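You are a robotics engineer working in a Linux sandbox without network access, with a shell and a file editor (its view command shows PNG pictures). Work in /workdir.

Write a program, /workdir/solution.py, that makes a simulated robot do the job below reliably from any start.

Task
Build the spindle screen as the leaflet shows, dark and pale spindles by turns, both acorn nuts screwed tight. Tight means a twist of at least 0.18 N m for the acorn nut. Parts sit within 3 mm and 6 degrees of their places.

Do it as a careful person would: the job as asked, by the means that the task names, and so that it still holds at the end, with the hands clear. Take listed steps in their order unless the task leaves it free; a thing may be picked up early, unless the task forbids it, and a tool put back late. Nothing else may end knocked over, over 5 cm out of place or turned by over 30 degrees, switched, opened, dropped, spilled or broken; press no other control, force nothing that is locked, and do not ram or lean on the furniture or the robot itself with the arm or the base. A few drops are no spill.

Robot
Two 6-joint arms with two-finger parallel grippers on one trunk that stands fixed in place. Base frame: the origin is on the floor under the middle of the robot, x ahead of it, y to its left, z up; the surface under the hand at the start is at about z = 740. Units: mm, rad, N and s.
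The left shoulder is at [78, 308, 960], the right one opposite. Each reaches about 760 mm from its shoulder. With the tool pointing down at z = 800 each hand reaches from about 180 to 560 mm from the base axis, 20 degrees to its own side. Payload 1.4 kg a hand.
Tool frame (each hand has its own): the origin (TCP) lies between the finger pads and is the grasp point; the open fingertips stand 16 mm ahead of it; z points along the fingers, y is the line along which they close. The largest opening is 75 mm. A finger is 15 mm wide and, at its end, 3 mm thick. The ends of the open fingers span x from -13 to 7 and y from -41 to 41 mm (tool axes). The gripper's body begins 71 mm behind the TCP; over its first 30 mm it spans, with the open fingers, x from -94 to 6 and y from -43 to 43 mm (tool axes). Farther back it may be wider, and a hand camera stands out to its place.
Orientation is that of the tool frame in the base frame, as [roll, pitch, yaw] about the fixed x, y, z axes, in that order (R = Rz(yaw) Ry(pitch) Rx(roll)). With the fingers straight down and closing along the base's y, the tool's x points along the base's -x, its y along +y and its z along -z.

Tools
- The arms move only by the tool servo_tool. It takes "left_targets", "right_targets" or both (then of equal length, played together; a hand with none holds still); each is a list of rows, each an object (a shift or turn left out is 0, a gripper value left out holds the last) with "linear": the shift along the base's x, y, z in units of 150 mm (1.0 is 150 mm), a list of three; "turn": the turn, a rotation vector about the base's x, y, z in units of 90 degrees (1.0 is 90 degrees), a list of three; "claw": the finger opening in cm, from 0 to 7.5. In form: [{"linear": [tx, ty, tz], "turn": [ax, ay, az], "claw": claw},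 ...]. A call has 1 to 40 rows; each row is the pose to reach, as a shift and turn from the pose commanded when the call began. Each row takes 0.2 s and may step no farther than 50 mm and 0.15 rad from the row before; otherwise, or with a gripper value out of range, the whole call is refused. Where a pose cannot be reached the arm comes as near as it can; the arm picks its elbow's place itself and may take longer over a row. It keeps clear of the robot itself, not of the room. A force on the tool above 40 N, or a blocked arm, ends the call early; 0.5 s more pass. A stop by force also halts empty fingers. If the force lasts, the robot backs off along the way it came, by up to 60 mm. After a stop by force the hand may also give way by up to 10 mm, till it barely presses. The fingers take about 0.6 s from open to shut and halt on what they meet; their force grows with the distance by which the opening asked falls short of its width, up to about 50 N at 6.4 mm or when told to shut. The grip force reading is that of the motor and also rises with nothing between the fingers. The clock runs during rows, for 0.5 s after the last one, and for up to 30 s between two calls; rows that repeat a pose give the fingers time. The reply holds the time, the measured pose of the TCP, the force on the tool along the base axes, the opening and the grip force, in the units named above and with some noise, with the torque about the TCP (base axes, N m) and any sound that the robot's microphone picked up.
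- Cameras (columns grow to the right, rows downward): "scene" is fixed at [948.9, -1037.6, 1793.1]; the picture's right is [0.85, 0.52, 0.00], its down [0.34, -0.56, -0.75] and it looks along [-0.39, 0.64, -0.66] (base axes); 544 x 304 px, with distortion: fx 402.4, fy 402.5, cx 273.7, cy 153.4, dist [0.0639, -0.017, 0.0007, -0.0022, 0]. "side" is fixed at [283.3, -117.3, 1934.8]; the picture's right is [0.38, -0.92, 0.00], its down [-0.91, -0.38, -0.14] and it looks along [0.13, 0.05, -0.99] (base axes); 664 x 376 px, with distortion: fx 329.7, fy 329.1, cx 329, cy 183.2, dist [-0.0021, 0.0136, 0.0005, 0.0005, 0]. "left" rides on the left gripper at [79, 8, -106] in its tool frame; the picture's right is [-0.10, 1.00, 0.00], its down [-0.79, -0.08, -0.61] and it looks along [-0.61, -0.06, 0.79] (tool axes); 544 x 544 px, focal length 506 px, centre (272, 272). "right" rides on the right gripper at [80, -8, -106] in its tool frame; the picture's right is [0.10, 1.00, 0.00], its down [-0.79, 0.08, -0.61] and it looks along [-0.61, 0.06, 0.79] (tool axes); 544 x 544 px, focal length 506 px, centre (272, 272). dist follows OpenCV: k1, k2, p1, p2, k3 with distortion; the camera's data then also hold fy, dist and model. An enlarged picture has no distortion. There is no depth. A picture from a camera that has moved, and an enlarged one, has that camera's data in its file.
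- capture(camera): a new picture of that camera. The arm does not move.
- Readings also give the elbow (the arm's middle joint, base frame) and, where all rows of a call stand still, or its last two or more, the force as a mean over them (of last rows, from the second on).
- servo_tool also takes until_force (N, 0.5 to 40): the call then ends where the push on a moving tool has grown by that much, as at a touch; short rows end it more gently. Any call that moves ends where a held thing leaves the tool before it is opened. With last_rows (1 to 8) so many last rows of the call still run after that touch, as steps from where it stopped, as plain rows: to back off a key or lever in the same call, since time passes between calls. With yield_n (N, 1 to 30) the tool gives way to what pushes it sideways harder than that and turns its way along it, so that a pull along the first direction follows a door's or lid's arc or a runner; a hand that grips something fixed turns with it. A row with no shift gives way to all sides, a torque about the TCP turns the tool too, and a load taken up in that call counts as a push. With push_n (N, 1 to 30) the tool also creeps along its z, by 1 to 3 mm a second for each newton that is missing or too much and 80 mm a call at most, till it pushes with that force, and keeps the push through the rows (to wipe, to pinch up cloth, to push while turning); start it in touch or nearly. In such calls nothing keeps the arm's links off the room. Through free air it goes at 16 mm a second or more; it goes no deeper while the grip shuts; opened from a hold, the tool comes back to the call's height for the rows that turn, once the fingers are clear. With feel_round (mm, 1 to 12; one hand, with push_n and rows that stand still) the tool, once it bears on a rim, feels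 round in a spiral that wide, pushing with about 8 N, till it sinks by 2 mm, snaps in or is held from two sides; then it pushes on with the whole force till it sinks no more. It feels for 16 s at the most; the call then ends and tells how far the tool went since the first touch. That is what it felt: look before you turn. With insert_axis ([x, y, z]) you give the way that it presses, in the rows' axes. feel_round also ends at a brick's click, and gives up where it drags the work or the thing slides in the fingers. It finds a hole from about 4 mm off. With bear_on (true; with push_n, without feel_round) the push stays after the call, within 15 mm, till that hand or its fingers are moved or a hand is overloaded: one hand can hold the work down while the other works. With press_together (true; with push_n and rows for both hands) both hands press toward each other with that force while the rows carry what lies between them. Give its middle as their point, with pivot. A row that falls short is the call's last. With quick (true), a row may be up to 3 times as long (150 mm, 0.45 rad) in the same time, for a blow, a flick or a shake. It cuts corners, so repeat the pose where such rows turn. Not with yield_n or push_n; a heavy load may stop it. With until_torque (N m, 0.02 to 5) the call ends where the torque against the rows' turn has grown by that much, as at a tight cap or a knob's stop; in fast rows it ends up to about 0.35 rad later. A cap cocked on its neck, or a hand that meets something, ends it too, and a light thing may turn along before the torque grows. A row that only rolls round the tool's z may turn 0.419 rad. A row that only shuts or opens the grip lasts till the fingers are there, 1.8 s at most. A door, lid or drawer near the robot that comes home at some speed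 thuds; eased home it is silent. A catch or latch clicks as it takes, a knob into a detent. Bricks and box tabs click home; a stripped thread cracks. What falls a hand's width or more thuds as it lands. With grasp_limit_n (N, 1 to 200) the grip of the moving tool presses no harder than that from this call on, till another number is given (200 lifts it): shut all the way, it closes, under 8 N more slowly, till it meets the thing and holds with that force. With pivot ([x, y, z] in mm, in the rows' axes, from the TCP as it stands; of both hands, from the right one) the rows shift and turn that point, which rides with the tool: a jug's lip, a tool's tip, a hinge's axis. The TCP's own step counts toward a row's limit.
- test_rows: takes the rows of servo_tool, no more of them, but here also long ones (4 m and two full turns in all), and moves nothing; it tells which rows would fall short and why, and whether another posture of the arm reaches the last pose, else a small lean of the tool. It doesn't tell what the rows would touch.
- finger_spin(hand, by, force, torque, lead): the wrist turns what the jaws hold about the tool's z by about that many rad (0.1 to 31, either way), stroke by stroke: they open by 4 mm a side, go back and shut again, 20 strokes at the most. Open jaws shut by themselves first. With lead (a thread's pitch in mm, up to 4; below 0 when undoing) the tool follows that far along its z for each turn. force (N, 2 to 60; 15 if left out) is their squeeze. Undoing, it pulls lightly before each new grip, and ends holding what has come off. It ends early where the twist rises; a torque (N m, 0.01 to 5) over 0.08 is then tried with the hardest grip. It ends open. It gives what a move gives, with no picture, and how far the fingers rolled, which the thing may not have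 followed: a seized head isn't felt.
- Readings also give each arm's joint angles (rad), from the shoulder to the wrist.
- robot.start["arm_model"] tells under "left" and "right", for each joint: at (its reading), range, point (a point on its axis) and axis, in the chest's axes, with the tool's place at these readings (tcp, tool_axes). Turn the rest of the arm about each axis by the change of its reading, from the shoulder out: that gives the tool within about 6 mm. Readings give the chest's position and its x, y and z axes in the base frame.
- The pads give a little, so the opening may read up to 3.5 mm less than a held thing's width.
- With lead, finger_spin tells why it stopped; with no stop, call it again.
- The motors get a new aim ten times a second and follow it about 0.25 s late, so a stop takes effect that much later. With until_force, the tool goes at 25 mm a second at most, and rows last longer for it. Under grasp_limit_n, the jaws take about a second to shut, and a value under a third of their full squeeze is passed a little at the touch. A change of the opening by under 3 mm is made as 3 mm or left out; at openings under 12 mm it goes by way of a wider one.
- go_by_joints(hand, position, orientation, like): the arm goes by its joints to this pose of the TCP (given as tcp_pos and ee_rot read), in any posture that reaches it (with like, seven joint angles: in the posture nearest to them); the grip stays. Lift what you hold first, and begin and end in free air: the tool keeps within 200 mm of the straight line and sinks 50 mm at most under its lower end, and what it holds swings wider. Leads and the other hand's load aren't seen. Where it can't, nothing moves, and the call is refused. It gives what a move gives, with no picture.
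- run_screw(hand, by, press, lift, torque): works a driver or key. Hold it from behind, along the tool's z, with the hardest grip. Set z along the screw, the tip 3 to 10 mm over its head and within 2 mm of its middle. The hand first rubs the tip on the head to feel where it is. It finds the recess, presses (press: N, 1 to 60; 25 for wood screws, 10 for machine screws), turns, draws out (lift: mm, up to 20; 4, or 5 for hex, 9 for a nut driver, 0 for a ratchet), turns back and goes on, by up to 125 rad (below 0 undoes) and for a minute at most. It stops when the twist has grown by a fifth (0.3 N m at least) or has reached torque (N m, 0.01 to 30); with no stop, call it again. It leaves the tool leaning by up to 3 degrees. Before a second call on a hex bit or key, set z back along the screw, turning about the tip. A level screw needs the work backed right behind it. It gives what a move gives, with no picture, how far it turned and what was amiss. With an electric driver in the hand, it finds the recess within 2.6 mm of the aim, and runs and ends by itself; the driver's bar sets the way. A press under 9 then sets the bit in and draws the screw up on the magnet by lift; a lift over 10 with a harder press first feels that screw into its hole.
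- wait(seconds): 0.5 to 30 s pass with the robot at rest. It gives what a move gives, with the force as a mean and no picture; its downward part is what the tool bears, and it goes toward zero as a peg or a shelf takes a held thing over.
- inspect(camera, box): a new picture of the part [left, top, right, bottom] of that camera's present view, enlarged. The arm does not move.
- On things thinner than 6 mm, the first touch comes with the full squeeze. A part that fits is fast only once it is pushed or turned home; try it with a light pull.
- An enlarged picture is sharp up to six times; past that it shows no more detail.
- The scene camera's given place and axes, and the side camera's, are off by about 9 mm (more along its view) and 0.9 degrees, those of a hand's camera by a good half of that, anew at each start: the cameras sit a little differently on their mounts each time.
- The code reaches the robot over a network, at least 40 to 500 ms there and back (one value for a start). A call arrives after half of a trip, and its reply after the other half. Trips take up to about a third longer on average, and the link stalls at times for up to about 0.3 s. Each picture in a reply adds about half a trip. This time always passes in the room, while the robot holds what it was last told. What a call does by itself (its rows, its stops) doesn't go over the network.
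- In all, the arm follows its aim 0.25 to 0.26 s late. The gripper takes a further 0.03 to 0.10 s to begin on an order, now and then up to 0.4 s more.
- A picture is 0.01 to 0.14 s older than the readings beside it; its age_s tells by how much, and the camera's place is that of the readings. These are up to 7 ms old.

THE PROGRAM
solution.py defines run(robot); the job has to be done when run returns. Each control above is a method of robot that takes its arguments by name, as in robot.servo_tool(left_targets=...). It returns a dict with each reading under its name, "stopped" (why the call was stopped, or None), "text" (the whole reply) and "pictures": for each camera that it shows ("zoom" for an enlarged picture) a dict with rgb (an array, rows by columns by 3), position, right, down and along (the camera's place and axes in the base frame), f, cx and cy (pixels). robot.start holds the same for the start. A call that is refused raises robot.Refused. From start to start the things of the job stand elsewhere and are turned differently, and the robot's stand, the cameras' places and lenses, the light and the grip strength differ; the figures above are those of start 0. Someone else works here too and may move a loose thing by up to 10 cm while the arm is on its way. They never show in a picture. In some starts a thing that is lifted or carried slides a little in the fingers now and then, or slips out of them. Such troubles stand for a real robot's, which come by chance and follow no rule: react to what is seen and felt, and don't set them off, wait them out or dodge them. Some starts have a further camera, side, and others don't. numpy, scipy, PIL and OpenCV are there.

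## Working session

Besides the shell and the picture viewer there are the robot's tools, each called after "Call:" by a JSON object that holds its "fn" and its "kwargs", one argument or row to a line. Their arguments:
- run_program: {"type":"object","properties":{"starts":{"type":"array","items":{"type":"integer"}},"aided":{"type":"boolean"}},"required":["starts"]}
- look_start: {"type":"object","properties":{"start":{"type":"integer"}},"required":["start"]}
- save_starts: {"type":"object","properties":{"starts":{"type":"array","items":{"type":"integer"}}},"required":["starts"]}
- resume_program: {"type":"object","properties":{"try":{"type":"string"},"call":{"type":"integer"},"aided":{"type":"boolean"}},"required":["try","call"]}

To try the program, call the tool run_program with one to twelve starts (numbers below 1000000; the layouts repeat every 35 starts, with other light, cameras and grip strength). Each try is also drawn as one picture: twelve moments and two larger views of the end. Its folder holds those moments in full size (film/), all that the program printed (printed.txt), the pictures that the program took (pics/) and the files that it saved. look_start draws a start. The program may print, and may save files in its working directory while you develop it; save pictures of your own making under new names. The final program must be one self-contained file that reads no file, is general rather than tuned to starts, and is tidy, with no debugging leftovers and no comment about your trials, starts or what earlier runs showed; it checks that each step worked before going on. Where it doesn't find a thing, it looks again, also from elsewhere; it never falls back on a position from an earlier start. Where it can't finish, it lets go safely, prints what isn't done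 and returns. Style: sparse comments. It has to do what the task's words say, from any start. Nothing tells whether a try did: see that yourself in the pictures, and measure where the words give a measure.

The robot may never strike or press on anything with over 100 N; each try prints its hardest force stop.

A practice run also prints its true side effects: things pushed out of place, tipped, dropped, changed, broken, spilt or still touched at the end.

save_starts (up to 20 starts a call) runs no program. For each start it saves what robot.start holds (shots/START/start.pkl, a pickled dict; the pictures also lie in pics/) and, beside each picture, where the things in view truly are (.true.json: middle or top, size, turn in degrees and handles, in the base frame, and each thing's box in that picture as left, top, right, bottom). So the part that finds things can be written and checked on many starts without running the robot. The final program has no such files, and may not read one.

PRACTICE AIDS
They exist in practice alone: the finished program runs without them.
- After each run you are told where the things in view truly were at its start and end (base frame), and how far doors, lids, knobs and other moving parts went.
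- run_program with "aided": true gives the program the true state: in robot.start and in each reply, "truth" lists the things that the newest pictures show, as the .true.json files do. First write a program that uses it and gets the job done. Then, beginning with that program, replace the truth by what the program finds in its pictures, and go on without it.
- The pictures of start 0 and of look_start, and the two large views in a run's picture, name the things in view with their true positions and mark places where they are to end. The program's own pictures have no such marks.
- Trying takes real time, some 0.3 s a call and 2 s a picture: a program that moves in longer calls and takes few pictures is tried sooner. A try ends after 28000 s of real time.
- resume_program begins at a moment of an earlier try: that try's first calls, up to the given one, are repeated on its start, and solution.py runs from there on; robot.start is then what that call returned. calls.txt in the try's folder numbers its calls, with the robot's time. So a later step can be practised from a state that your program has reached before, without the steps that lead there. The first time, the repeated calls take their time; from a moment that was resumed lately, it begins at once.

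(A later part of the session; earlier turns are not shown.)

Call:
{"fn": "run_program", "kwargs": {
  "starts": [1145,1147,1148,1149,1150,1151,1154,1172,1176,1178,1168,1166]
}}

```text
start 1145: the program ran to its end; ended at 1801 s after 897 calls; force stops 0; side effects: none; picture: runs/027_start1145/film.png
truly, at the start (base frame, mm): screen plinth middle [497.0, -68.0, 843.0], turned -83.0 degrees; bobbin spindle middle [523.0, -367.0, 789.0], turned -83.0 degrees; ball spindle middle [505.0, 296.0, 789.0], turned -91.0 degrees; bobbin spindle middle [529.0, -417.0, 789.0], turned -83.0 degrees; ball spindle middle [506.0, 346.0, 789.0], turned -91.0 degrees; ball spindle middle [505.0, 246.0, 789.0], turned -91.0 degrees; bobbin spindle middle [535.0, -466.0, 789.0], turned -83.0 degrees; ball spindle middle [504.0, 196.0, 789.0], turned -91.0 degrees; bobbin spindle middle [541.0, -516.0, 789.0], turned -83.0 degrees; ball spindle middle [561.0, 320.0, 789.0], turned -91.0 degrees; ball spindle middle [560.0, 270.0, 789.0], turned -91.0 degrees; bobbin spindle middle [586.0, -435.0, 789.0], turned -83.0 degrees; ball spindle middle [559.0, 220.0, 789.0], turned -91.0 degrees; bobbin spindle middle [592.0, -484.0, 789.0], turned -83.0 degrees; pierced rail middle [395.0, -50.0, 751.0], turned -90.0 degrees; inlaid rail middle [341.0, -136.0, 751.0], turned -91.0 degrees
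truly, at the end (base frame, mm): screen plinth middle [404.0, -60.0, 843.0], turned -90.0 degrees; bobbin spindle middle [404.0, -144.0, 803.0], turned -73.0 degrees; ball spindle middle [404.0, -186.0, 803.0], turned -150.0 degrees; bobbin spindle middle [404.0, 24.0, 803.0], turned 2.0 degrees; ball spindle middle [404.0, 67.0, 803.0], turned -106.0 degrees; ball spindle middle [404.0, -60.0, 883.0], turned -166.0 degrees; bobbin spindle middle [405.0, -186.0, 883.0], turned 13.0 degrees; ball spindle middle [404.0, -18.0, 803.0], turned -121.0 degrees; bobbin spindle middle [404.0, 66.0, 883.0], turned 13.0 degrees; ball spindle middle [404.0, -144.0, 883.0], turned -90.0 degrees; ball spindle middle [404.0, -102.0, 803.0], turned -135.0 degrees; bobbin spindle middle [404.0, -102.0, 883.0], turned -44.0 degrees; ball spindle middle [404.0, 24.0, 883.0], turned -149.0 degrees; bobbin spindle middle [403.0, -18.0, 883.0], turned -16.0 degrees; pierced rail middle [404.0, -60.0, 843.0], turned -90.0 degrees; inlaid rail middle [404.0, -60.0, 923.0], turned -90.0 degrees
Trouble: the pierced rail slipped out of the fingers.
Trouble: the nut is not where it was.
DONE

start 1147: the program ran to its end; ended at 1265 s after 699 calls; force stops 0; side effects: none; picture: runs/027_start1147/film.png
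truly, at the start (base frame, mm): screen plinth middle [581.0, 130.0, 843.0], turned 89.0 degrees; bobbin spindle middle [479.0, -216.0, 789.0], turned -71.0 degrees; ball spindle middle [343.0, 474.0, 789.0], turned -82.0 degrees; bobbin spindle middle [496.0, -263.0, 789.0], turned -71.0 degrees; ball spindle middle [337.0, 524.0, 789.0], turned -82.0 degrees; ball spindle middle [350.0, 425.0, 789.0], turned -82.0 degrees; bobbin spindle middle [512.0, -310.0, 789.0], turned -71.0 degrees; ball spindle middle [357.0, 375.0, 789.0], turned -82.0 degrees; bobbin spindle middle [529.0, -358.0, 789.0], turned -71.0 degrees; ball spindle middle [395.0, 506.0, 789.0], turned -82.0 degrees; ball spindle middle [401.0, 457.0, 789.0], turned -82.0 degrees; bobbin spindle middle [556.0, -269.0, 789.0], turned -71.0 degrees; ball spindle middle [408.0, 407.0, 789.0], turned -82.0 degrees; bobbin spindle middle [573.0, -316.0, 789.0], turned -71.0 degrees; pierced rail middle [451.0, 40.0, 751.0], turned -80.0 degrees; inlaid rail middle [322.0, 99.0, 751.0], turned -98.0 degrees
truly, at the end (base frame, mm): screen plinth middle [409.0, 42.0, 843.0], turned 80.0 degrees; bobbin spindle middle [417.0, 83.0, 883.0], turned -27.0 degrees; ball spindle middle [394.0, -41.0, 883.0], turned 155.0 degrees; bobbin spindle middle [394.0, -41.0, 803.0], turned -25.0 degrees; ball spindle middle [430.0, 166.0, 803.0], turned -162.0 degrees; ball spindle middle [387.0, -82.0, 803.0], turned -175.0 degrees; bobbin spindle middle [431.0, 166.0, 883.0], turned -25.0 degrees; ball spindle middle [423.0, 125.0, 883.0], turned -112.0 degrees; bobbin spindle middle [388.0, -83.0, 883.0], turned -25.0 degrees; ball spindle middle [409.0, 41.0, 883.0], turned 155.0 degrees; ball spindle middle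 [402.0, 1.0, 803.0], turned -142.0 degrees; bobbin spindle middle [409.0, 42.0, 803.0], turned -26.0 degrees; ball spindle middle [416.0, 84.0, 803.0], turned -130.0 degrees; bobbin spindle middle [402.0, 0.0, 883.0], turned -38.0 degrees; pierced rail middle [409.0, 42.0, 843.0], turned -100.0 degrees; inlaid rail middle [409.0, 42.0, 923.0], turned -100.0 degrees
Trouble: the nut slipped out of the fingers.
Trouble: the nut is not where it was.
Trouble: the nut is not where it was.
Trouble: the fingers missed the nut.
Trouble: the nut has moved in the fingers.
Trouble: the nut is not where it was put.
Trouble: the fingers missed the nut.
GAVE UP the first nut the fingers missed the nut

start 1148: the program ran to its end; ended at 1598 s after 832 calls; force stops 0; side effects: none; picture: runs/027_start1148/film.png
truly, at the start (base frame, mm): screen plinth middle [509.0, -104.0, 843.0], turned -94.0 degrees; bobbin spindle middle [504.0, -376.0, 789.0], turned -83.0 degrees; ball spindle middle [511.0, 283.0, 789.0], turned -101.0 degrees; bobbin spindle middle [510.0, -426.0, 789.0], turned -83.0 degrees; ball spindle middle [521.0, 332.0, 789.0], turned -101.0 degrees; ball spindle middle [501.0, 234.0, 789.0], turned -101.0 degrees; bobbin spindle middle [516.0, -475.0, 789.0], turned -83.0 degrees; ball spindle middle [492.0, 185.0, 789.0], turned -101.0 degrees; bobbin spindle middle [522.0, -525.0, 789.0], turned -83.0 degrees; ball spindle middle [570.0, 297.0, 789.0], turned -101.0 degrees; ball spindle middle [560.0, 248.0, 789.0], turned -101.0 degrees; bobbin spindle middle [567.0, -444.0, 789.0], turned -83.0 degrees; ball spindle middle [551.0, 199.0, 789.0], turned -101.0 degrees; bobbin spindle middle [573.0, -493.0, 789.0], turned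 -83.0 degrees; pierced rail middle [405.0, -117.0, 751.0], turned -91.0 degrees; inlaid rail middle [328.0, -75.0, 751.0], turned -93.0 degrees
truly, at the end (base frame, mm): screen plinth middle [378.0, -77.0, 843.0], turned -90.0 degrees; bobbin spindle middle [377.0, -161.0, 803.0], turned -74.0 degrees; ball spindle middle [378.0, 7.0, 883.0], turned -179.0 degrees; bobbin spindle middle [378.0, 7.0, 803.0], turned -4.0 degrees; ball spindle middle [378.0, -203.0, 803.0], turned -161.0 degrees; ball spindle middle [378.0, -35.0, 803.0], turned -135.0 degrees; bobbin spindle middle [377.0, -204.0, 883.0], turned -15.0 degrees; ball spindle middle [378.0, 49.0, 803.0], turned -106.0 degrees; bobbin spindle middle [378.0, 48.0, 883.0], turned 15.0 degrees; ball spindle middle [378.0, -161.0, 883.0], turned -164.0 degrees; ball spindle middle [378.0, -78.0, 883.0], turned -164.0 degrees; bobbin spindle middle [378.0, -120.0, 883.0], turned -29.0 degrees; ball spindle middle [378.0, -119.0, 803.0], turned -135.0 degrees; bobbin spindle middle [378.0, -36.0, 883.0], turned -14.0 degrees; pierced rail middle [377.0, -77.0, 843.0], turned -90.0 degrees; inlaid rail middle [377.0, -77.0, 923.0], turned -90.0 degrees
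DONE

start 1149: the program ran to its end; ended at 1780 s after 906 calls; force stops 0; side effects: none; picture: runs/027_start1149/film.png
truly, at the start (base frame, mm): screen plinth middle [594.0, -28.0, 843.0], turned -80.0 degrees; bobbin spindle middle [513.0, -290.0, 789.0], turned -84.0 degrees; ball spindle middle [460.0, 363.0, 789.0], turned -94.0 degrees; bobbin spindle middle [518.0, -340.0, 789.0], turned -84.0 degrees; ball spindle middle [464.0, 413.0, 789.0], turned -94.0 degrees; ball spindle middle [457.0, 313.0, 789.0], turned -94.0 degrees; bobbin spindle middle [524.0, -390.0, 789.0], turned -84.0 degrees; ball spindle middle [454.0, 263.0, 789.0], turned -94.0 degrees; bobbin spindle middle [530.0, -439.0, 789.0], turned -84.0 degrees; ball spindle middle [517.0, 384.0, 789.0], turned -94.0 degrees; ball spindle middle [513.0, 334.0, 789.0], turned -94.0 degrees; bobbin spindle middle [576.0, -359.0, 789.0], turned -84.0 degrees; ball spindle middle [510.0, 284.0, 789.0], turned -94.0 degrees; bobbin spindle middle [581.0, -408.0, 789.0], turned -84.0 degrees; pierced rail middle [433.0, -101.0, 751.0], turned -90.0 degrees; inlaid rail middle [358.0, -108.0, 751.0], turned 97.0 degrees
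truly, at the end (base frame, mm): screen plinth middle [422.0, -23.0, 843.0], turned -90.0 degrees; bobbin spindle middle [422.0, 103.0, 883.0], turned -45.0 degrees; ball spindle middle [422.0, 19.0, 803.0], turned -149.0 degrees; bobbin spindle middle [421.0, -149.0, 883.0], turned -31.0 degrees; ball spindle middle [421.0, -107.0, 883.0], turned -105.0 degrees; ball spindle middle [421.0, -24.0, 883.0], turned -167.0 degrees; bobbin spindle middle [422.0, -107.0, 803.0], turned -75.0 degrees; ball spindle middle [422.0, -149.0, 803.0], turned -149.0 degrees; bobbin spindle middle [422.0, -66.0, 883.0], turned -46.0 degrees; ball spindle middle [422.0, -66.0, 803.0], turned -149.0 degrees; ball spindle middle [422.0, 61.0, 883.0], turned -90.0 degrees; bobbin spindle middle [422.0, -23.0, 803.0], turned -15.0 degrees; ball spindle middle [422.0, 103.0, 803.0], turned -119.0 degrees; bobbin spindle middle [422.0, 61.0, 803.0], turned -1.0 degrees; pierced rail middle [422.0, -23.0, 843.0], turned -90.0 degrees; inlaid rail middle [421.0, -23.0, 923.0], turned 90.0 degrees
DONE

start 1150: the program ran to its end; ended at 1696 s after 847 calls; force stops 0; side effects: none; picture: runs/027_start1150/film.png
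truly, at the start (base frame, mm): screen plinth middle [558.0, -91.0, 843.0], turned 98.0 degrees; bobbin spindle middle [505.0, -350.0, 789.0], turned -93.0 degrees; ball spindle middle [464.0, 279.0, 789.0], turned -97.0 degrees; bobbin spindle middle [503.0, -400.0, 789.0], turned -93.0 degrees; ball spindle middle [470.0, 329.0, 789.0], turned -97.0 degrees; ball spindle middle [458.0, 230.0, 789.0], turned -97.0 degrees; bobbin spindle middle [501.0, -450.0, 789.0], turned -93.0 degrees; ball spindle middle [452.0, 180.0, 789.0], turned -97.0 degrees; bobbin spindle middle [499.0, -499.0, 789.0], turned -93.0 degrees; ball spindle middle [522.0, 297.0, 789.0], turned -97.0 degrees; ball spindle middle [515.0, 248.0, 789.0], turned -97.0 degrees; bobbin spindle middle [557.0, -427.0, 789.0], turned -93.0 degrees; ball spindle middle [509.0, 198.0, 789.0], turned -97.0 degrees; bobbin spindle middle [555.0, -477.0, 789.0], turned -93.0 degrees; pierced rail middle [409.0, -144.0, 751.0], turned -92.0 degrees; inlaid rail middle [294.0, -294.0, 751.0], turned -92.0 degrees
truly, at the end (base frame, mm): screen plinth middle [376.0, -85.0, 843.0], turned 84.0 degrees; bobbin spindle middle [363.0, -211.0, 883.0], turned -51.0 degrees; ball spindle middle [380.0, -43.0, 803.0], turned -141.0 degrees; bobbin spindle middle [388.0, 39.0, 883.0], turned -5.0 degrees; ball spindle middle [388.0, 40.0, 803.0], turned -155.0 degrees; ball spindle middle [363.0, -211.0, 803.0], turned -155.0 degrees; bobbin spindle middle [367.0, -169.0, 803.0], turned -80.0 degrees; ball spindle middle [368.0, -169.0, 883.0], turned -126.0 degrees; bobbin spindle middle [379.0, -44.0, 883.0], turned -34.0 degrees; ball spindle middle [384.0, -2.0, 883.0], turned -171.0 degrees; ball spindle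 middle [372.0, -127.0, 803.0], turned -141.0 degrees; bobbin spindle middle [384.0, -1.0, 803.0], turned -6.0 degrees; ball spindle middle [376.0, -85.0, 883.0], turned -171.0 degrees; bobbin spindle middle [376.0, -85.0, 803.0], turned -5.0 degrees; pierced rail middle [375.0, -85.0, 843.0], turned -96.0 degrees; inlaid rail middle [375.0, -86.0, 923.0], turned -95.0 degrees
DONE

start 1151: the program ran to its end; ended at 1674 s after 875 calls; force stops 0; side effects: none; picture: runs/027_start1151/film.png
truly, at the start (base frame, mm): screen plinth middle [567.0, 64.0, 843.0], turned -82.0 degrees; bobbin spindle middle [482.0, -204.0, 789.0], turned -87.0 degrees; ball spindle middle [449.0, 426.0, 789.0], turned -102.0 degrees; bobbin spindle middle [484.0, -253.0, 789.0], turned -87.0 degrees; ball spindle middle [459.0, 475.0, 789.0], turned -102.0 degrees; ball spindle middle [438.0, 378.0, 789.0], turned -102.0 degrees; bobbin spindle middle [486.0, -303.0, 789.0], turned -87.0 degrees; ball spindle middle [427.0, 329.0, 789.0], turned -102.0 degrees; bobbin spindle middle [489.0, -353.0, 789.0], turned -87.0 degrees; ball spindle middle [508.0, 439.0, 789.0], turned -102.0 degrees; ball spindle middle [497.0, 390.0, 789.0], turned -102.0 degrees; bobbin spindle middle [540.0, -276.0, 789.0], turned -87.0 degrees; ball spindle middle [486.0, 341.0, 789.0], turned -102.0 degrees; bobbin spindle middle [543.0, -326.0, 789.0], turned -87.0 degrees; pierced rail middle [421.0, 44.0, 751.0], turned -92.0 degrees; inlaid rail middle [351.0, 64.0, 751.0], turned -87.0 degrees
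truly, at the end (base frame, mm): screen plinth middle [381.0, 58.0, 843.0], turned -90.0 degrees; bobbin spindle middle [381.0, -68.0, 883.0], turned -59.0 degrees; ball spindle middle [381.0, 185.0, 803.0], turned -150.0 degrees; bobbin spindle middle [382.0, 142.0, 803.0], turned -15.0 degrees; ball spindle middle [382.0, 58.0, 883.0], turned -121.0 degrees; ball spindle middle [381.0, 142.0, 883.0], turned -121.0 degrees; bobbin spindle middle [382.0, 59.0, 803.0], turned -16.0 degrees; ball spindle middle [381.0, -68.0, 803.0], turned -165.0 degrees; bobbin spindle middle [381.0, 16.0, 883.0], turned -30.0 degrees; ball spindle middle [381.0, -26.0, 883.0], turned 164.0 degrees; ball spindle middle [381.0, 100.0, 803.0], turned -150.0 degrees; bobbin spindle middle [381.0, -26.0, 803.0], turned -30.0 degrees; ball spindle middle [381.0, 16.0, 803.0], turned -150.0 degrees; bobbin spindle middle [382.0, 184.0, 883.0], turned -30.0 degrees; pierced rail middle [381.0, 58.0, 843.0], turned -90.0 degrees; inlaid rail middle [381.0, 58.0, 923.0], turned -90.0 degrees
Trouble: the nut has been moved.
DONE

start 1154: the program ran to its end; ended at 1712 s after 867 calls; force stops 0; side effects: none; picture: runs/027_start1154/film.png
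truly, at the start (base frame, mm): screen plinth middle [585.0, -79.0, 843.0], turned -84.0 degrees; bobbin spindle middle [457.0, -367.0, 789.0], turned -88.0 degrees; ball spindle middle [440.0, 292.0, 789.0], turned -87.0 degrees; bobbin spindle middle [459.0, -417.0, 789.0], turned -88.0 degrees; ball spindle middle [438.0, 342.0, 789.0], turned -87.0 degrees; ball spindle middle [443.0, 242.0, 789.0], turned -87.0 degrees; bobbin spindle middle [460.0, -467.0, 789.0], turned -88.0 degrees; ball spindle middle [445.0, 192.0, 789.0], turned -87.0 degrees; bobbin spindle middle [462.0, -517.0, 789.0], turned -88.0 degrees; ball spindle middle [494.0, 319.0, 789.0], turned -87.0 degrees; ball spindle middle [496.0, 269.0, 789.0], turned -87.0 degrees; bobbin spindle middle [514.0, -440.0, 789.0], turned -88.0 degrees; ball spindle middle [499.0, 219.0, 789.0], turned -87.0 degrees; bobbin spindle middle [516.0, -490.0, 789.0], turned -88.0 degrees; pierced rail middle [430.0, -134.0, 751.0], turned -97.0 degrees; inlaid rail middle [351.0, -61.0, 751.0], turned -91.0 degrees
truly, at the end (base frame, mm): screen plinth middle [384.0, -75.0, 843.0], turned -91.0 degrees; bobbin spindle middle [384.0, -75.0, 803.0], turned -75.0 degrees; ball spindle middle [385.0, -33.0, 803.0], turned -136.0 degrees; bobbin spindle middle [385.0, 9.0, 803.0], turned -1.0 degrees; ball spindle middle [384.0, -74.0, 883.0], turned -166.0 degrees; ball spindle middle [382.0, -201.0, 803.0], turned -136.0 degrees; bobbin spindle middle [386.0, 52.0, 883.0], turned 14.0 degrees; ball spindle middle [383.0, -158.0, 883.0], turned -105.0 degrees; bobbin spindle middle [383.0, -201.0, 883.0], turned -15.0 degrees; ball spindle middle [387.0, 52.0, 803.0], turned -135.0 degrees; ball spindle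 middle [386.0, 10.0, 883.0], turned -166.0 degrees; bobbin spindle middle [384.0, -117.0, 883.0], turned -46.0 degrees; ball spindle middle [384.0, -117.0, 803.0], turned -138.0 degrees; bobbin spindle middle [385.0, -32.0, 883.0], turned -14.0 degrees; pierced rail middle [384.0, -75.0, 843.0], turned -91.0 degrees; inlaid rail middle [384.0, -74.0, 923.0], turned -91.0 degrees
Trouble: the pierced rail slipped out of the fingers.
DONE

start 1172: the program ran to its end; ended at 1471 s after 813 calls; force stops 0; side effects: none; picture: runs/027_start1172/film.png
truly, at the start (base frame, mm): screen plinth middle [447.0, 110.0, 843.0], turned 96.0 degrees; bobbin spindle middle [369.0, -226.0, 789.0], turned -61.0 degrees; ball spindle middle [432.0, 520.0, 789.0], turned -113.0 degrees; bobbin spindle middle [393.0, -270.0, 789.0], turned -61.0 degrees; ball spindle middle [451.0, 566.0, 789.0], turned -113.0 degrees; ball spindle middle [413.0, 474.0, 789.0], turned -113.0 degrees; bobbin spindle middle [417.0, -314.0, 789.0], turned -61.0 degrees; ball spindle middle [393.0, 428.0, 789.0], turned -113.0 degrees; bobbin spindle middle [442.0, -357.0, 789.0], turned -61.0 degrees; ball spindle middle [492.0, 522.0, 789.0], turned -113.0 degrees; ball spindle middle [473.0, 476.0, 789.0], turned -113.0 degrees; bobbin spindle middle [453.0, -265.0, 789.0], turned -61.0 degrees; ball spindle middle [454.0, 430.0, 789.0], turned -113.0 degrees; bobbin spindle middle [478.0, -309.0, 789.0], turned -61.0 degrees; pierced rail middle [282.0, 33.0, 751.0], turned -86.0 degrees; inlaid rail middle [213.0, 88.0, 751.0], turned 90.0 degrees
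truly, at the end (base frame, mm): screen plinth middle [378.0, 72.0, 843.0], turned 94.0 degrees; bobbin spindle middle [383.0, -12.0, 803.0], turned -11.0 degrees; ball spindle middle [372.0, 155.0, 883.0], turned 154.0 degrees; bobbin spindle middle [369.0, 197.0, 883.0], turned 6.0 degrees; ball spindle middle [377.0, 71.0, 883.0], turned 138.0 degrees; ball spindle middle [375.0, 114.0, 803.0], turned -162.0 degrees; bobbin spindle middle [380.0, 29.0, 883.0], turned -12.0 degrees; ball spindle middle [386.0, -55.0, 803.0], turned 168.0 degrees; bobbin spindle middle [375.0, 113.0, 883.0], turned -9.0 degrees; ball spindle middle [383.0, -12.0, 883.0], turned -132.0 degrees; ball spindle middle [381.0, 29.0, 803.0], turned -176.0 degrees; bobbin spindle middle [373.0, 155.0, 803.0], turned -56.0 degrees; ball spindle middle [369.0, 197.0, 803.0], turned -148.0 degrees; bobbin spindle middle [385.0, -54.0, 883.0], turned -11.0 degrees; pierced rail middle [377.0, 71.0, 843.0], turned -86.0 degrees; inlaid rail middle [377.0, 71.0, 923.0], turned 94.0 degrees
Trouble: the nut is not where it was.
DONE

start 1176: the program ran to its end; ended at 1858 s after 881 calls; force stops 0; side effects: none; picture: runs/027_start1176/film.png
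truly, at the start (base frame, mm): screen plinth middle [546.0, -17.0, 843.0], turned -97.0 degrees; bobbin spindle middle [552.0, -289.0, 789.0], turned -106.0 degrees; ball spindle middle [380.0, 386.0, 789.0], turned -69.0 degrees; bobbin spindle middle [538.0, -337.0, 789.0], turned -106.0 degrees; ball spindle middle [362.0, 433.0, 789.0], turned -69.0 degrees; ball spindle middle [397.0, 339.0, 789.0], turned -69.0 degrees; bobbin spindle middle [524.0, -385.0, 789.0], turned -106.0 degrees; ball spindle middle [415.0, 292.0, 789.0], turned -69.0 degrees; bobbin spindle middle [510.0, -433.0, 789.0], turned -106.0 degrees; ball spindle middle [422.0, 429.0, 789.0], turned -69.0 degrees; ball spindle middle [440.0, 382.0, 789.0], turned -69.0 degrees; bobbin spindle middle [584.0, -377.0, 789.0], turned -106.0 degrees; ball spindle middle [458.0, 335.0, 789.0], turned -69.0 degrees; bobbin spindle middle [570.0, -425.0, 789.0], turned -106.0 degrees; pierced rail middle [421.0, 17.0, 751.0], turned -85.0 degrees; inlaid rail middle [289.0, 54.0, 751.0], turned -88.0 degrees
truly, at the end (base frame, mm): screen plinth middle [419.0, -16.0, 843.0], turned -91.0 degrees; bobbin spindle middle [421.0, 111.0, 883.0], turned -60.0 degrees; ball spindle middle [418.0, -100.0, 883.0], turned -91.0 degrees; bobbin spindle middle [418.0, -58.0, 883.0], turned -77.0 degrees; ball spindle middle [420.0, 27.0, 803.0], turned -121.0 degrees; ball spindle middle [417.0, -141.0, 803.0], turned -136.0 degrees; bobbin spindle middle [417.0, -141.0, 883.0], turned -46.0 degrees; ball spindle middle [420.0, 69.0, 883.0], turned -75.0 degrees; bobbin spindle middle [417.0, -100.0, 803.0], turned -91.0 degrees; ball spindle middle [418.0, -57.0, 803.0], turned -136.0 degrees; ball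 spindle middle [420.0, -15.0, 883.0], turned -151.0 degrees; bobbin spindle middle [419.0, 27.0, 883.0], turned -61.0 degrees; ball spindle middle [421.0, 111.0, 803.0], turned -106.0 degrees; bobbin spindle middle [421.0, 69.0, 803.0], turned -15.0 degrees; pierced rail middle [419.0, -16.0, 843.0], turned -91.0 degrees; inlaid rail middle [419.0, -16.0, 923.0], turned -91.0 degrees
Trouble: the hand was stopped at the nut.
DONE

start 1178: the program ran to its end; ended at 1797 s after 839 calls; force stops 0; side effects: none; picture: runs/027_start1178/film.png
truly, at the start (base frame, mm): screen plinth middle [587.0, 57.0, 843.0], turned -76.0 degrees; bobbin spindle middle [398.0, -227.0, 789.0], turned -83.0 degrees; ball spindle middle [517.0, 450.0, 789.0], turned -70.0 degrees; bobbin spindle middle [404.0, -277.0, 789.0], turned -83.0 degrees; ball spindle middle [500.0, 497.0, 789.0], turned -70.0 degrees; ball spindle middle [534.0, 403.0, 789.0], turned -70.0 degrees; bobbin spindle middle [410.0, -326.0, 789.0], turned -83.0 degrees; ball spindle middle [551.0, 356.0, 789.0], turned -70.0 degrees; bobbin spindle middle [416.0, -376.0, 789.0], turned -83.0 degrees; ball spindle middle [560.0, 492.0, 789.0], turned -70.0 degrees; ball spindle middle [577.0, 445.0, 789.0], turned -70.0 degrees; bobbin spindle middle [462.0, -295.0, 789.0], turned -83.0 degrees; ball spindle middle [594.0, 398.0, 789.0], turned -70.0 degrees; bobbin spindle middle [467.0, -345.0, 789.0], turned -83.0 degrees; pierced rail middle [425.0, 106.0, 751.0], turned -89.0 degrees; inlaid rail middle [351.0, 75.0, 751.0], turned 91.0 degrees
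truly, at the end (base frame, mm): screen plinth middle [441.0, 50.0, 843.0], turned -90.0 degrees; bobbin spindle middle [441.0, 134.0, 803.0], turned -30.0 degrees; ball spindle middle [440.0, 175.0, 803.0], turned -60.0 degrees; bobbin spindle middle [441.0, -76.0, 883.0], turned -44.0 degrees; ball spindle middle [440.0, 92.0, 803.0], turned -120.0 degrees; ball spindle middle [441.0, 134.0, 883.0], turned -76.0 degrees; bobbin spindle middle [440.0, 175.0, 883.0], turned -30.0 degrees; ball spindle middle [441.0, -76.0, 803.0], turned -136.0 degrees; bobbin spindle middle [441.0, 7.0, 883.0], turned -30.0 degrees; ball spindle middle [441.0, 8.0, 803.0], turned -135.0 degrees; ball spindle middle [441.0, -34.0, 883.0], turned -165.0 degrees; bobbin spindle middle [441.0, 91.0, 883.0], turned -42.0 degrees; ball spindle middle [441.0, 50.0, 883.0], turned -75.0 degrees; bobbin spindle middle [441.0, 49.0, 803.0], turned 0.0 degrees; pierced rail middle [441.0, 49.0, 843.0], turned -90.0 degrees; inlaid rail middle [440.0, 49.0, 923.0], turned 90.0 degrees
DONE

start 1168: the program ran to its end; ended at 1672 s after 880 calls; force stops 0; side effects: none; picture: runs/027_start1168/film.png
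truly, at the start (base frame, mm): screen plinth middle [539.0, -57.0, 843.0], turned -96.0 degrees; bobbin spindle middle [486.0, -357.0, 789.0], turned -84.0 degrees; ball spindle middle [541.0, 364.0, 789.0], turned -99.0 degrees; bobbin spindle middle [492.0, -407.0, 789.0], turned -84.0 degrees; ball spindle middle [549.0, 414.0, 789.0], turned -99.0 degrees; ball spindle middle [533.0, 315.0, 789.0], turned -99.0 degrees; bobbin spindle middle [497.0, -456.0, 789.0], turned -84.0 degrees; ball spindle middle [526.0, 265.0, 789.0], turned -99.0 degrees; bobbin spindle middle [502.0, -506.0, 789.0], turned -84.0 degrees; ball spindle middle [599.0, 380.0, 789.0], turned -99.0 degrees; ball spindle middle [591.0, 331.0, 789.0], turned -99.0 degrees; bobbin spindle middle [549.0, -426.0, 789.0], turned -84.0 degrees; ball spindle middle [584.0, 282.0, 789.0], turned -99.0 degrees; bobbin spindle middle [554.0, -475.0, 789.0], turned -84.0 degrees; pierced rail middle [407.0, -12.0, 751.0], turned -89.0 degrees; inlaid rail middle [282.0, -44.0, 751.0], turned -85.0 degrees
truly, at the end (base frame, mm): screen plinth middle [429.0, -45.0, 843.0], turned -91.0 degrees; bobbin spindle middle [430.0, -46.0, 803.0], turned -75.0 degrees; ball spindle middle [428.0, -171.0, 803.0], turned -165.0 degrees; bobbin spindle middle [430.0, 38.0, 803.0], turned 1.0 degrees; ball spindle middle [430.0, -45.0, 883.0], turned -167.0 degrees; ball spindle middle [429.0, -129.0, 883.0], turned -121.0 degrees; bobbin spindle middle [431.0, 81.0, 883.0], turned 14.0 degrees; ball spindle middle [431.0, 81.0, 803.0], turned -46.0 degrees; bobbin spindle middle [428.0, -171.0, 883.0], turned -15.0 degrees; ball spindle middle [430.0, -4.0, 803.0], turned -150.0 degrees; ball spindle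 middle [429.0, -88.0, 803.0], turned -150.0 degrees; bobbin spindle middle [430.0, -87.0, 883.0], turned -46.0 degrees; ball spindle middle [431.0, 39.0, 883.0], turned -105.0 degrees; bobbin spindle middle [430.0, -4.0, 883.0], turned -15.0 degrees; pierced rail middle [430.0, -45.0, 843.0], turned -91.0 degrees; inlaid rail middle [429.0, -45.0, 923.0], turned -90.0 degrees
DONE

start 1166: the program ran to its end; ended at 898 s after 526 calls; force stops 0; side effects: none; picture: runs/027_start1166/film.png
truly, at the start (base frame, mm): screen plinth middle [509.0, -22.0, 843.0], turned -92.0 degrees; bobbin spindle middle [488.0, -289.0, 789.0], turned -102.0 degrees; ball spindle middle [387.0, 366.0, 789.0], turned -106.0 degrees; bobbin spindle middle [477.0, -338.0, 789.0], turned -102.0 degrees; ball spindle middle [401.0, 414.0, 789.0], turned -106.0 degrees; ball spindle middle [373.0, 318.0, 789.0], turned -106.0 degrees; bobbin spindle middle [467.0, -387.0, 789.0], turned -102.0 degrees; ball spindle middle [359.0, 270.0, 789.0], turned -106.0 degrees; bobbin spindle middle [456.0, -436.0, 789.0], turned -102.0 degrees; ball spindle middle [447.0, 374.0, 789.0], turned -106.0 degrees; ball spindle middle [433.0, 326.0, 789.0], turned -106.0 degrees; bobbin spindle middle [526.0, -374.0, 789.0], turned -102.0 degrees; ball spindle middle [419.0, 278.0, 789.0], turned -106.0 degrees; bobbin spindle middle [515.0, -423.0, 789.0], turned -102.0 degrees; pierced rail middle [279.0, -60.0, 751.0], turned -78.0 degrees; inlaid rail middle [180.0, -16.0, 751.0], turned 93.0 degrees
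truly, at the end (base frame, mm): screen plinth middle [412.0, -15.0, 843.0], turned -90.0 degrees; bobbin spindle middle [412.0, -15.0, 803.0], turned -29.0 degrees; ball spindle middle [412.0, -58.0, 803.0], turned -165.0 degrees; bobbin spindle middle [412.0, 26.0, 883.0], turned -45.0 degrees; ball spindle middle [412.0, 27.0, 803.0], turned -154.0 degrees; ball spindle middle [412.0, -142.0, 803.0], turned -165.0 degrees; bobbin spindle middle [412.0, -100.0, 803.0], turned -91.0 degrees; ball spindle middle [413.0, -100.0, 883.0], turned -180.0 degrees; bobbin spindle middle [413.0, -58.0, 883.0], turned -59.0 degrees; ball spindle middle [411.0, 68.0, 883.0], turned -119.0 degrees; ball spindle middle [412.0, -16.0, 883.0], turned -179.0 degrees; bobbin spindle middle [413.0, -142.0, 883.0], turned -46.0 degrees; ball spindle middle [411.0, 111.0, 803.0], turned -135.0 degrees; bobbin spindle middle [412.0, 69.0, 803.0], turned -15.0 degrees; pierced rail middle [412.0, -16.0, 843.0], turned -90.0 degrees; inlaid rail middle [180.0, -16.0, 751.0], turned 93.0 degrees
Trouble: the hand was stopped at the inlaid rail.
Trouble: the right arm can't get clear.
Trouble: the right arm can't get clear.
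Trouble: the right arm can't get clear.
Trouble: the right arm can't get clear.
Trouble: the right arm can't get clear.
Trouble: the right arm can't get clear.
GAVE UP the inlaid rail the right arm can't get clear
```

```bash
cd /workdir; for s in 1147 1166; do echo "== $s"; grep -n "=====" runs/027_start$s/log.txt | tail -1; done; awk '/===== 20/{f=1} f' runs/027_start1147/log.txt | cut -c1-170 | head -120
```

```text
== 1147
507:[582 1020s] ===== 20 the first nut
== 1166
458:[514 865s] ===== 19 the inlaid rail
[582 1020s] ===== 20 the first nut
[582 1020s] plan nut 10.52 ('right', [0.25, 0.43, -0.87, -2.96, -5.12, 21.45])
[587 1035s]   pic 129 right study 0.6s jump 0.4 0.1 n 10 bad []
[587 1035s] seen True 0.34 [0.  0.2 0. ] [0. 0. 0.]
[589 1037s]   pic 130 right study 0.5s jump 0.5 0.2 n 9 bad []
[589 1037s] seen True 0.31 [-0.   0.3  0. ] [0. 0. 0.]
[590 1039s] settled 0.89 [ 0.1 -0.8 -0.4] [-0.1  0.  -0.2]
[591 1040s] opening 25.20 [ 0.4 -1.7  4.2]
[592 1040s]   pic 131 right study 0.4s jump 0.3 0.1 n 8 bad []
[595 1044s] lifted [-0.4  0.3 24.5] [ 0.2 -0.3  0. ] [-0.8  1.  -4. ] 25.20
[596 1047s] !! servo_tool stopped in row 5 (right hand): the held thing left the tool; the commanded pose is now the measured one ["right joints allow a turn about the to
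[597 1048s] TROUBLE Trouble('the nut slipped out of the fingers') 
[599 1054s] MISSING nut [ 262.4 -192.2  801.5]
[600 1054s]   pic 132 scene explore 0.5s jump 2.3 0.1 n 13 bad []
[601 1054s]   pic 133 side explore 0.7s jump 7.0 0.3 n 20 bad []
[605 1064s]   pic 134 right study 0.8s jump 1.0 0.3 n 7 bad []
[605 1064s] FOUND nut [ 280.7 -208.1  740. ]
[605 1064s] plan nut 10.43 ('right', [-0.17, 0.3, -0.94, 2.46, -4.26, 21.99])
[608 1070s]   pic 135 right study 1.0s jump 0.5 0.2 n 6 bad ['nut']
[608 1070s] seen False 0.55 [ 0. -0. -0.] [0. 0. 0.]
[608 1070s] TROUBLE Trouble('the nut is not where it was') 
[613 1085s]   pic 136 right study 0.5s jump 0.3 0.2 n 6 bad []
[613 1085s] plan nut 9.68 ('right', [-0.33, 0.09, -0.94, 4.75, -1.27, 21.99])
[616 1092s]   pic 137 right study 0.6s jump 0.7 0.2 n 2 bad ['nut']
[616 1092s] seen False 0.58 [ 0. -0.  0.] [0. 0. 0.]
[616 1092s] TROUBLE Trouble('the nut is not where it was') 
[621 1108s]   pic 138 right study 0.1s jump 0.7 0.2 n 6 bad []
[621 1108s] MISSING nut [ 281.  -208.3  740. ]
[622 1108s]   pic 139 scene explore 0.4s jump 0.3 0.0 n 13 bad []
[623 1108s]   pic 140 side explore 0.5s jump 0.4 0.0 n 20 bad []
[625 1112s]   pic 141 right study 0.7s jump 0.3 0.1 n 7 bad []
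[625 1112s] FOUND nut [ 279.8 -208.2  740. ]
[625 1112s] MISSING nut [243.5 399.7 740. ]
[627 1116s]   pic 142 left study 0.4s jump 0.7 0.2 n 2 bad []
[627 1116s] FOUND nut [243.1 399.1 740. ]
[627 1116s] plan nut 9.75 ('right', [-0.09, 0.33, -0.94, 1.27, -4.75, 21.99])
[630 1121s]   pic 143 right study 1.0s jump 0.3 0.1 n 8 bad ['nut']
[630 1121s] seen False 0.51 [ 0. -0.  0.] [0. 0. 0.]
[632 1124s]   pic 144 right study 0.9s jump 0.6 0.2 n 6 bad ['nut']
[632 1124s] seen False 0.51 [ 0. -0.  0.] [0. 0. 0.]
[635 1129s] settled 0.92 [-0.3 -0.5  0.7] [-0.2  0.2 -0.9]
[636 1130s] opening 33.20 [1.  0.2 0. ]
[637 1132s] TROUBLE Trouble('the fingers missed the nut') 
[644 1150s]   pic 145 right study 0.4s jump 0.3 0.1 n 6 bad []
[644 1150s] plan nut 10.34 ('right', [-0.17, 0.3, -0.94, 2.46, -4.26, 21.99])
[647 1156s]   pic 146 right study 0.7s jump 0.4 0.2 n 4 bad ['nut']
[647 1156s] seen False 0.53 [ 0.  -0.1 -0. ] [0. 0. 0.]
[649 1159s]   pic 147 right study 0.7s jump 0.7 0.0 n 2 bad ['nut']
[649 1159s] seen False 0.57 [ 0.  -0.1 -0. ] [0. 0. 0.]
[652 1163s] settled 1.12 [-0.6 -0.4  0.9] [-0.3  0.3  0. ]
[653 1164s] opening 31.50 [2.6 1.7 0. ]
[654 1164s]   pic 148 right study 0.5s jump 0.3 0.1 n 2 bad ['nut']
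[657 1169s] lifted [-0.2 -0.1 24.1] [ 0.2 -0.4 -0.2] [-0.9  0.5 -2.6] 31.50
[660 1176s]   pic 149 right study 0.7s jump 0.3 0.2 n 9 bad ['nut']
[663 1186s]   pic 150 left study 0.5s jump 0.5 0.2 n 6 bad ['nut']
[666 1194s]   pic 151 left study 0.5s jump 0.3 0.1 n 7 bad []
[666 1194s] in hand [-1.7  0.3 -1. ] [ 0.4  6.1 -0.1] doubt 1.97
[667 1196s]    down 27.00 1.71 26.56 [2.8 2.4 0.1]
[668 1197s]    down 27.00 0.96 26.83 [4.5 1.9 1.7]
[669 1198s]    down 21.00 0.30 21.98 [2.5 1.5 1.1]
[670 1199s]    down 16.00 0.72 15.92 [1.8 0.2 1. ]
[671 1199s]   pic 152 right study 0.5s jump 0.5 0.0 n 7 bad ['nut']
[671 1199s] in hand [-0.   0.   0.1] [0. 0. 0.] doubt 1.97
[671 1199s] TROUBLE Trouble('the nut has moved in the fingers') 
[671 1199s] STOW nut [ 336. -200.] 0.00 35.95
[676 1218s]   pic 153 right study 0.5s jump 0.2 0.1 n 4 bad ['nut']
[677 1220s]    down 18 1.38 17.30 [-0.3  0.2  2.5]
[678 1221s]    down 9 0.45 8.96 [ 0.2 -0.8  2.8]
[681 1224s] set down 1.06 1.11 [-5.4 -2.4 18.3]
[684 1229s]   pic 154 right study 0.7s jump 0.5 0.2 n 4 bad ['nut']
[684 1229s] TROUBLE Trouble('the nut is not where it was put') 
[689 1244s]   pic 155 right study 0.5s jump 1.8 0.1 n 6 bad []
[689 1244s] plan nut 8.72 ('right', [-0.43, 0.25, -0.87, 5.12, -2.96, 21.45])
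[692 1249s]   pic 156 right study 0.8s jump 0.6 0.1 n 6 bad ['nut']
[692 1249s] seen False 0.41 [-0.  0.  0.] [0. 0. 0.]
[694 1252s]   pic 157 right study 0.8s jump 0.5 0.1 n 4 bad ['nut']
[694 1252s] seen False 0.41 [-0.   0.1  0. ] [0. 0. 0.]
[695 1254s] settled 0.52 [-0.   0.5 -0.2] [ 0.1  0.  -0. ]
[696 1256s] opening 0.00 [-1.5 -0.5  1.8]
[697 1257s] TROUBLE Trouble('the fingers missed the nut') 
[697 1257s] GAVE UP the first nut the fingers missed the nut
[699 1265s] END real 1805s cpu 114s
```

```bash
cd /workdir; awk '/===== 19/{f=1} f' runs/027_start1166/log.txt | cut -c1-330 | head -50
```

```text
[514 865s] ===== 19 the inlaid rail
[514 865s] plan inlaid rail -99 None
[514 865s] DRAW right 18 -4.86
[521 891s]   pic 118 right study 0.3s jump 0.6 0.3 n 1 bad []
[521 891s] seen True 0.85 [-0.3 -0.1 -0. ] [-0.   0.  -0.1]
[523 893s]   pic 119 right study 0.3s jump 1.3 0.1 n 1 bad []
[523 893s] seen True 0.85 [-0.5 -0.1 -0. ] [ 0.   0.  -0.1]
[524 895s] !! servo_tool None ['right hand out of reach, approached as far as the arm can: row 1 (row 1: joint 6 at its end (1 is at the shoulder); short by 9.0 mm and 0.017 rad)', "right joints allow a turn about the tool's z of: [0.0, -3.665]"]
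[524 895s] TROUBLE Trouble('the hand was stopped at the inlaid rail') 
[525 897s] !! servo_tool None ['right hand out of reach, approached as far as the arm can: row 1 (row 1: joint 6 at its end (1 is at the shoulder); short by 7.0 mm and 0.035 rad)', "right joints allow a turn about the tool's z of: [0.0, -4.189]"]
[525 897s] STOPPED right 0 70 [170.4 -18.8 783.3] [43.5 53.  97.3] [ 4198.5 -1766.1  6751.6]
[526 898s] !! servo_tool None ['right hand out of reach, approached as far as the arm can: row 1 (row 1: joint 6 at its end (1 is at the shoulder); short by 4.0 mm and 0.017 rad)', "right joints allow a turn about the tool's z of: [0.0, -4.189]"]
[526 898s] WAY BACK right 1.70 -0.70
[526 898s] TROUBLE Trouble("the right arm can't get clear") 
[526 898s] WAY BACK right 1.70 -8.34
[526 898s] WAY BACK right 1.70 -38.66
[526 898s] TROUBLE Trouble("the right arm can't get clear") 
[526 898s] WAY BACK right 1.70 -18.26
[526 898s] WAY BACK right 1.70 -40.30
[526 898s] TROUBLE Trouble("the right arm can't get clear") 
[526 898s] WAY BACK right 1.70 -7.78
[526 898s] TROUBLE Trouble("the right arm can't get clear") 
[526 898s] TROUBLE Trouble("the right arm can't get clear") 
[526 898s] TROUBLE Trouble("the right arm can't get clear") 
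[526 898s] GAVE UP the inlaid rail the right arm can't get clear
[526 898s] END real 1374s cpu 115s
```

```bash
cd /workdir; python dev/ov.py 027_start1147 3 520 134-137,143-144 2>&1 | tail -2; cat dev/ov.py
```

```text
import sys,glob,cv2; sys.path.insert(0,'/workdir/dev')
from show import sheet
run=glob.glob('/workdir/runs/'+sys.argv[1]+'*')[0]; ns=[]
for a in sys.argv[4:]:
    ns+=list(range(int(a.split('-')[0]),int(a.split('-')[-1])+1))
sheet([im[...,::-1] for n in ns if (im:=cv2.imread(run+'/ov/%03d.jpg'%n)) is not None],cols=int(sys.argv[2]),w=int(sys.argv[3]))
```

```bash
cd /workdir; python dev/ov.py 027_start1147 3 520 134-137 143-144; ls -la /tmp/m.png
```

```text
-rw-r--r-- 1 agent agent 1558004 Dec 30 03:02 /tmp/m.png
```

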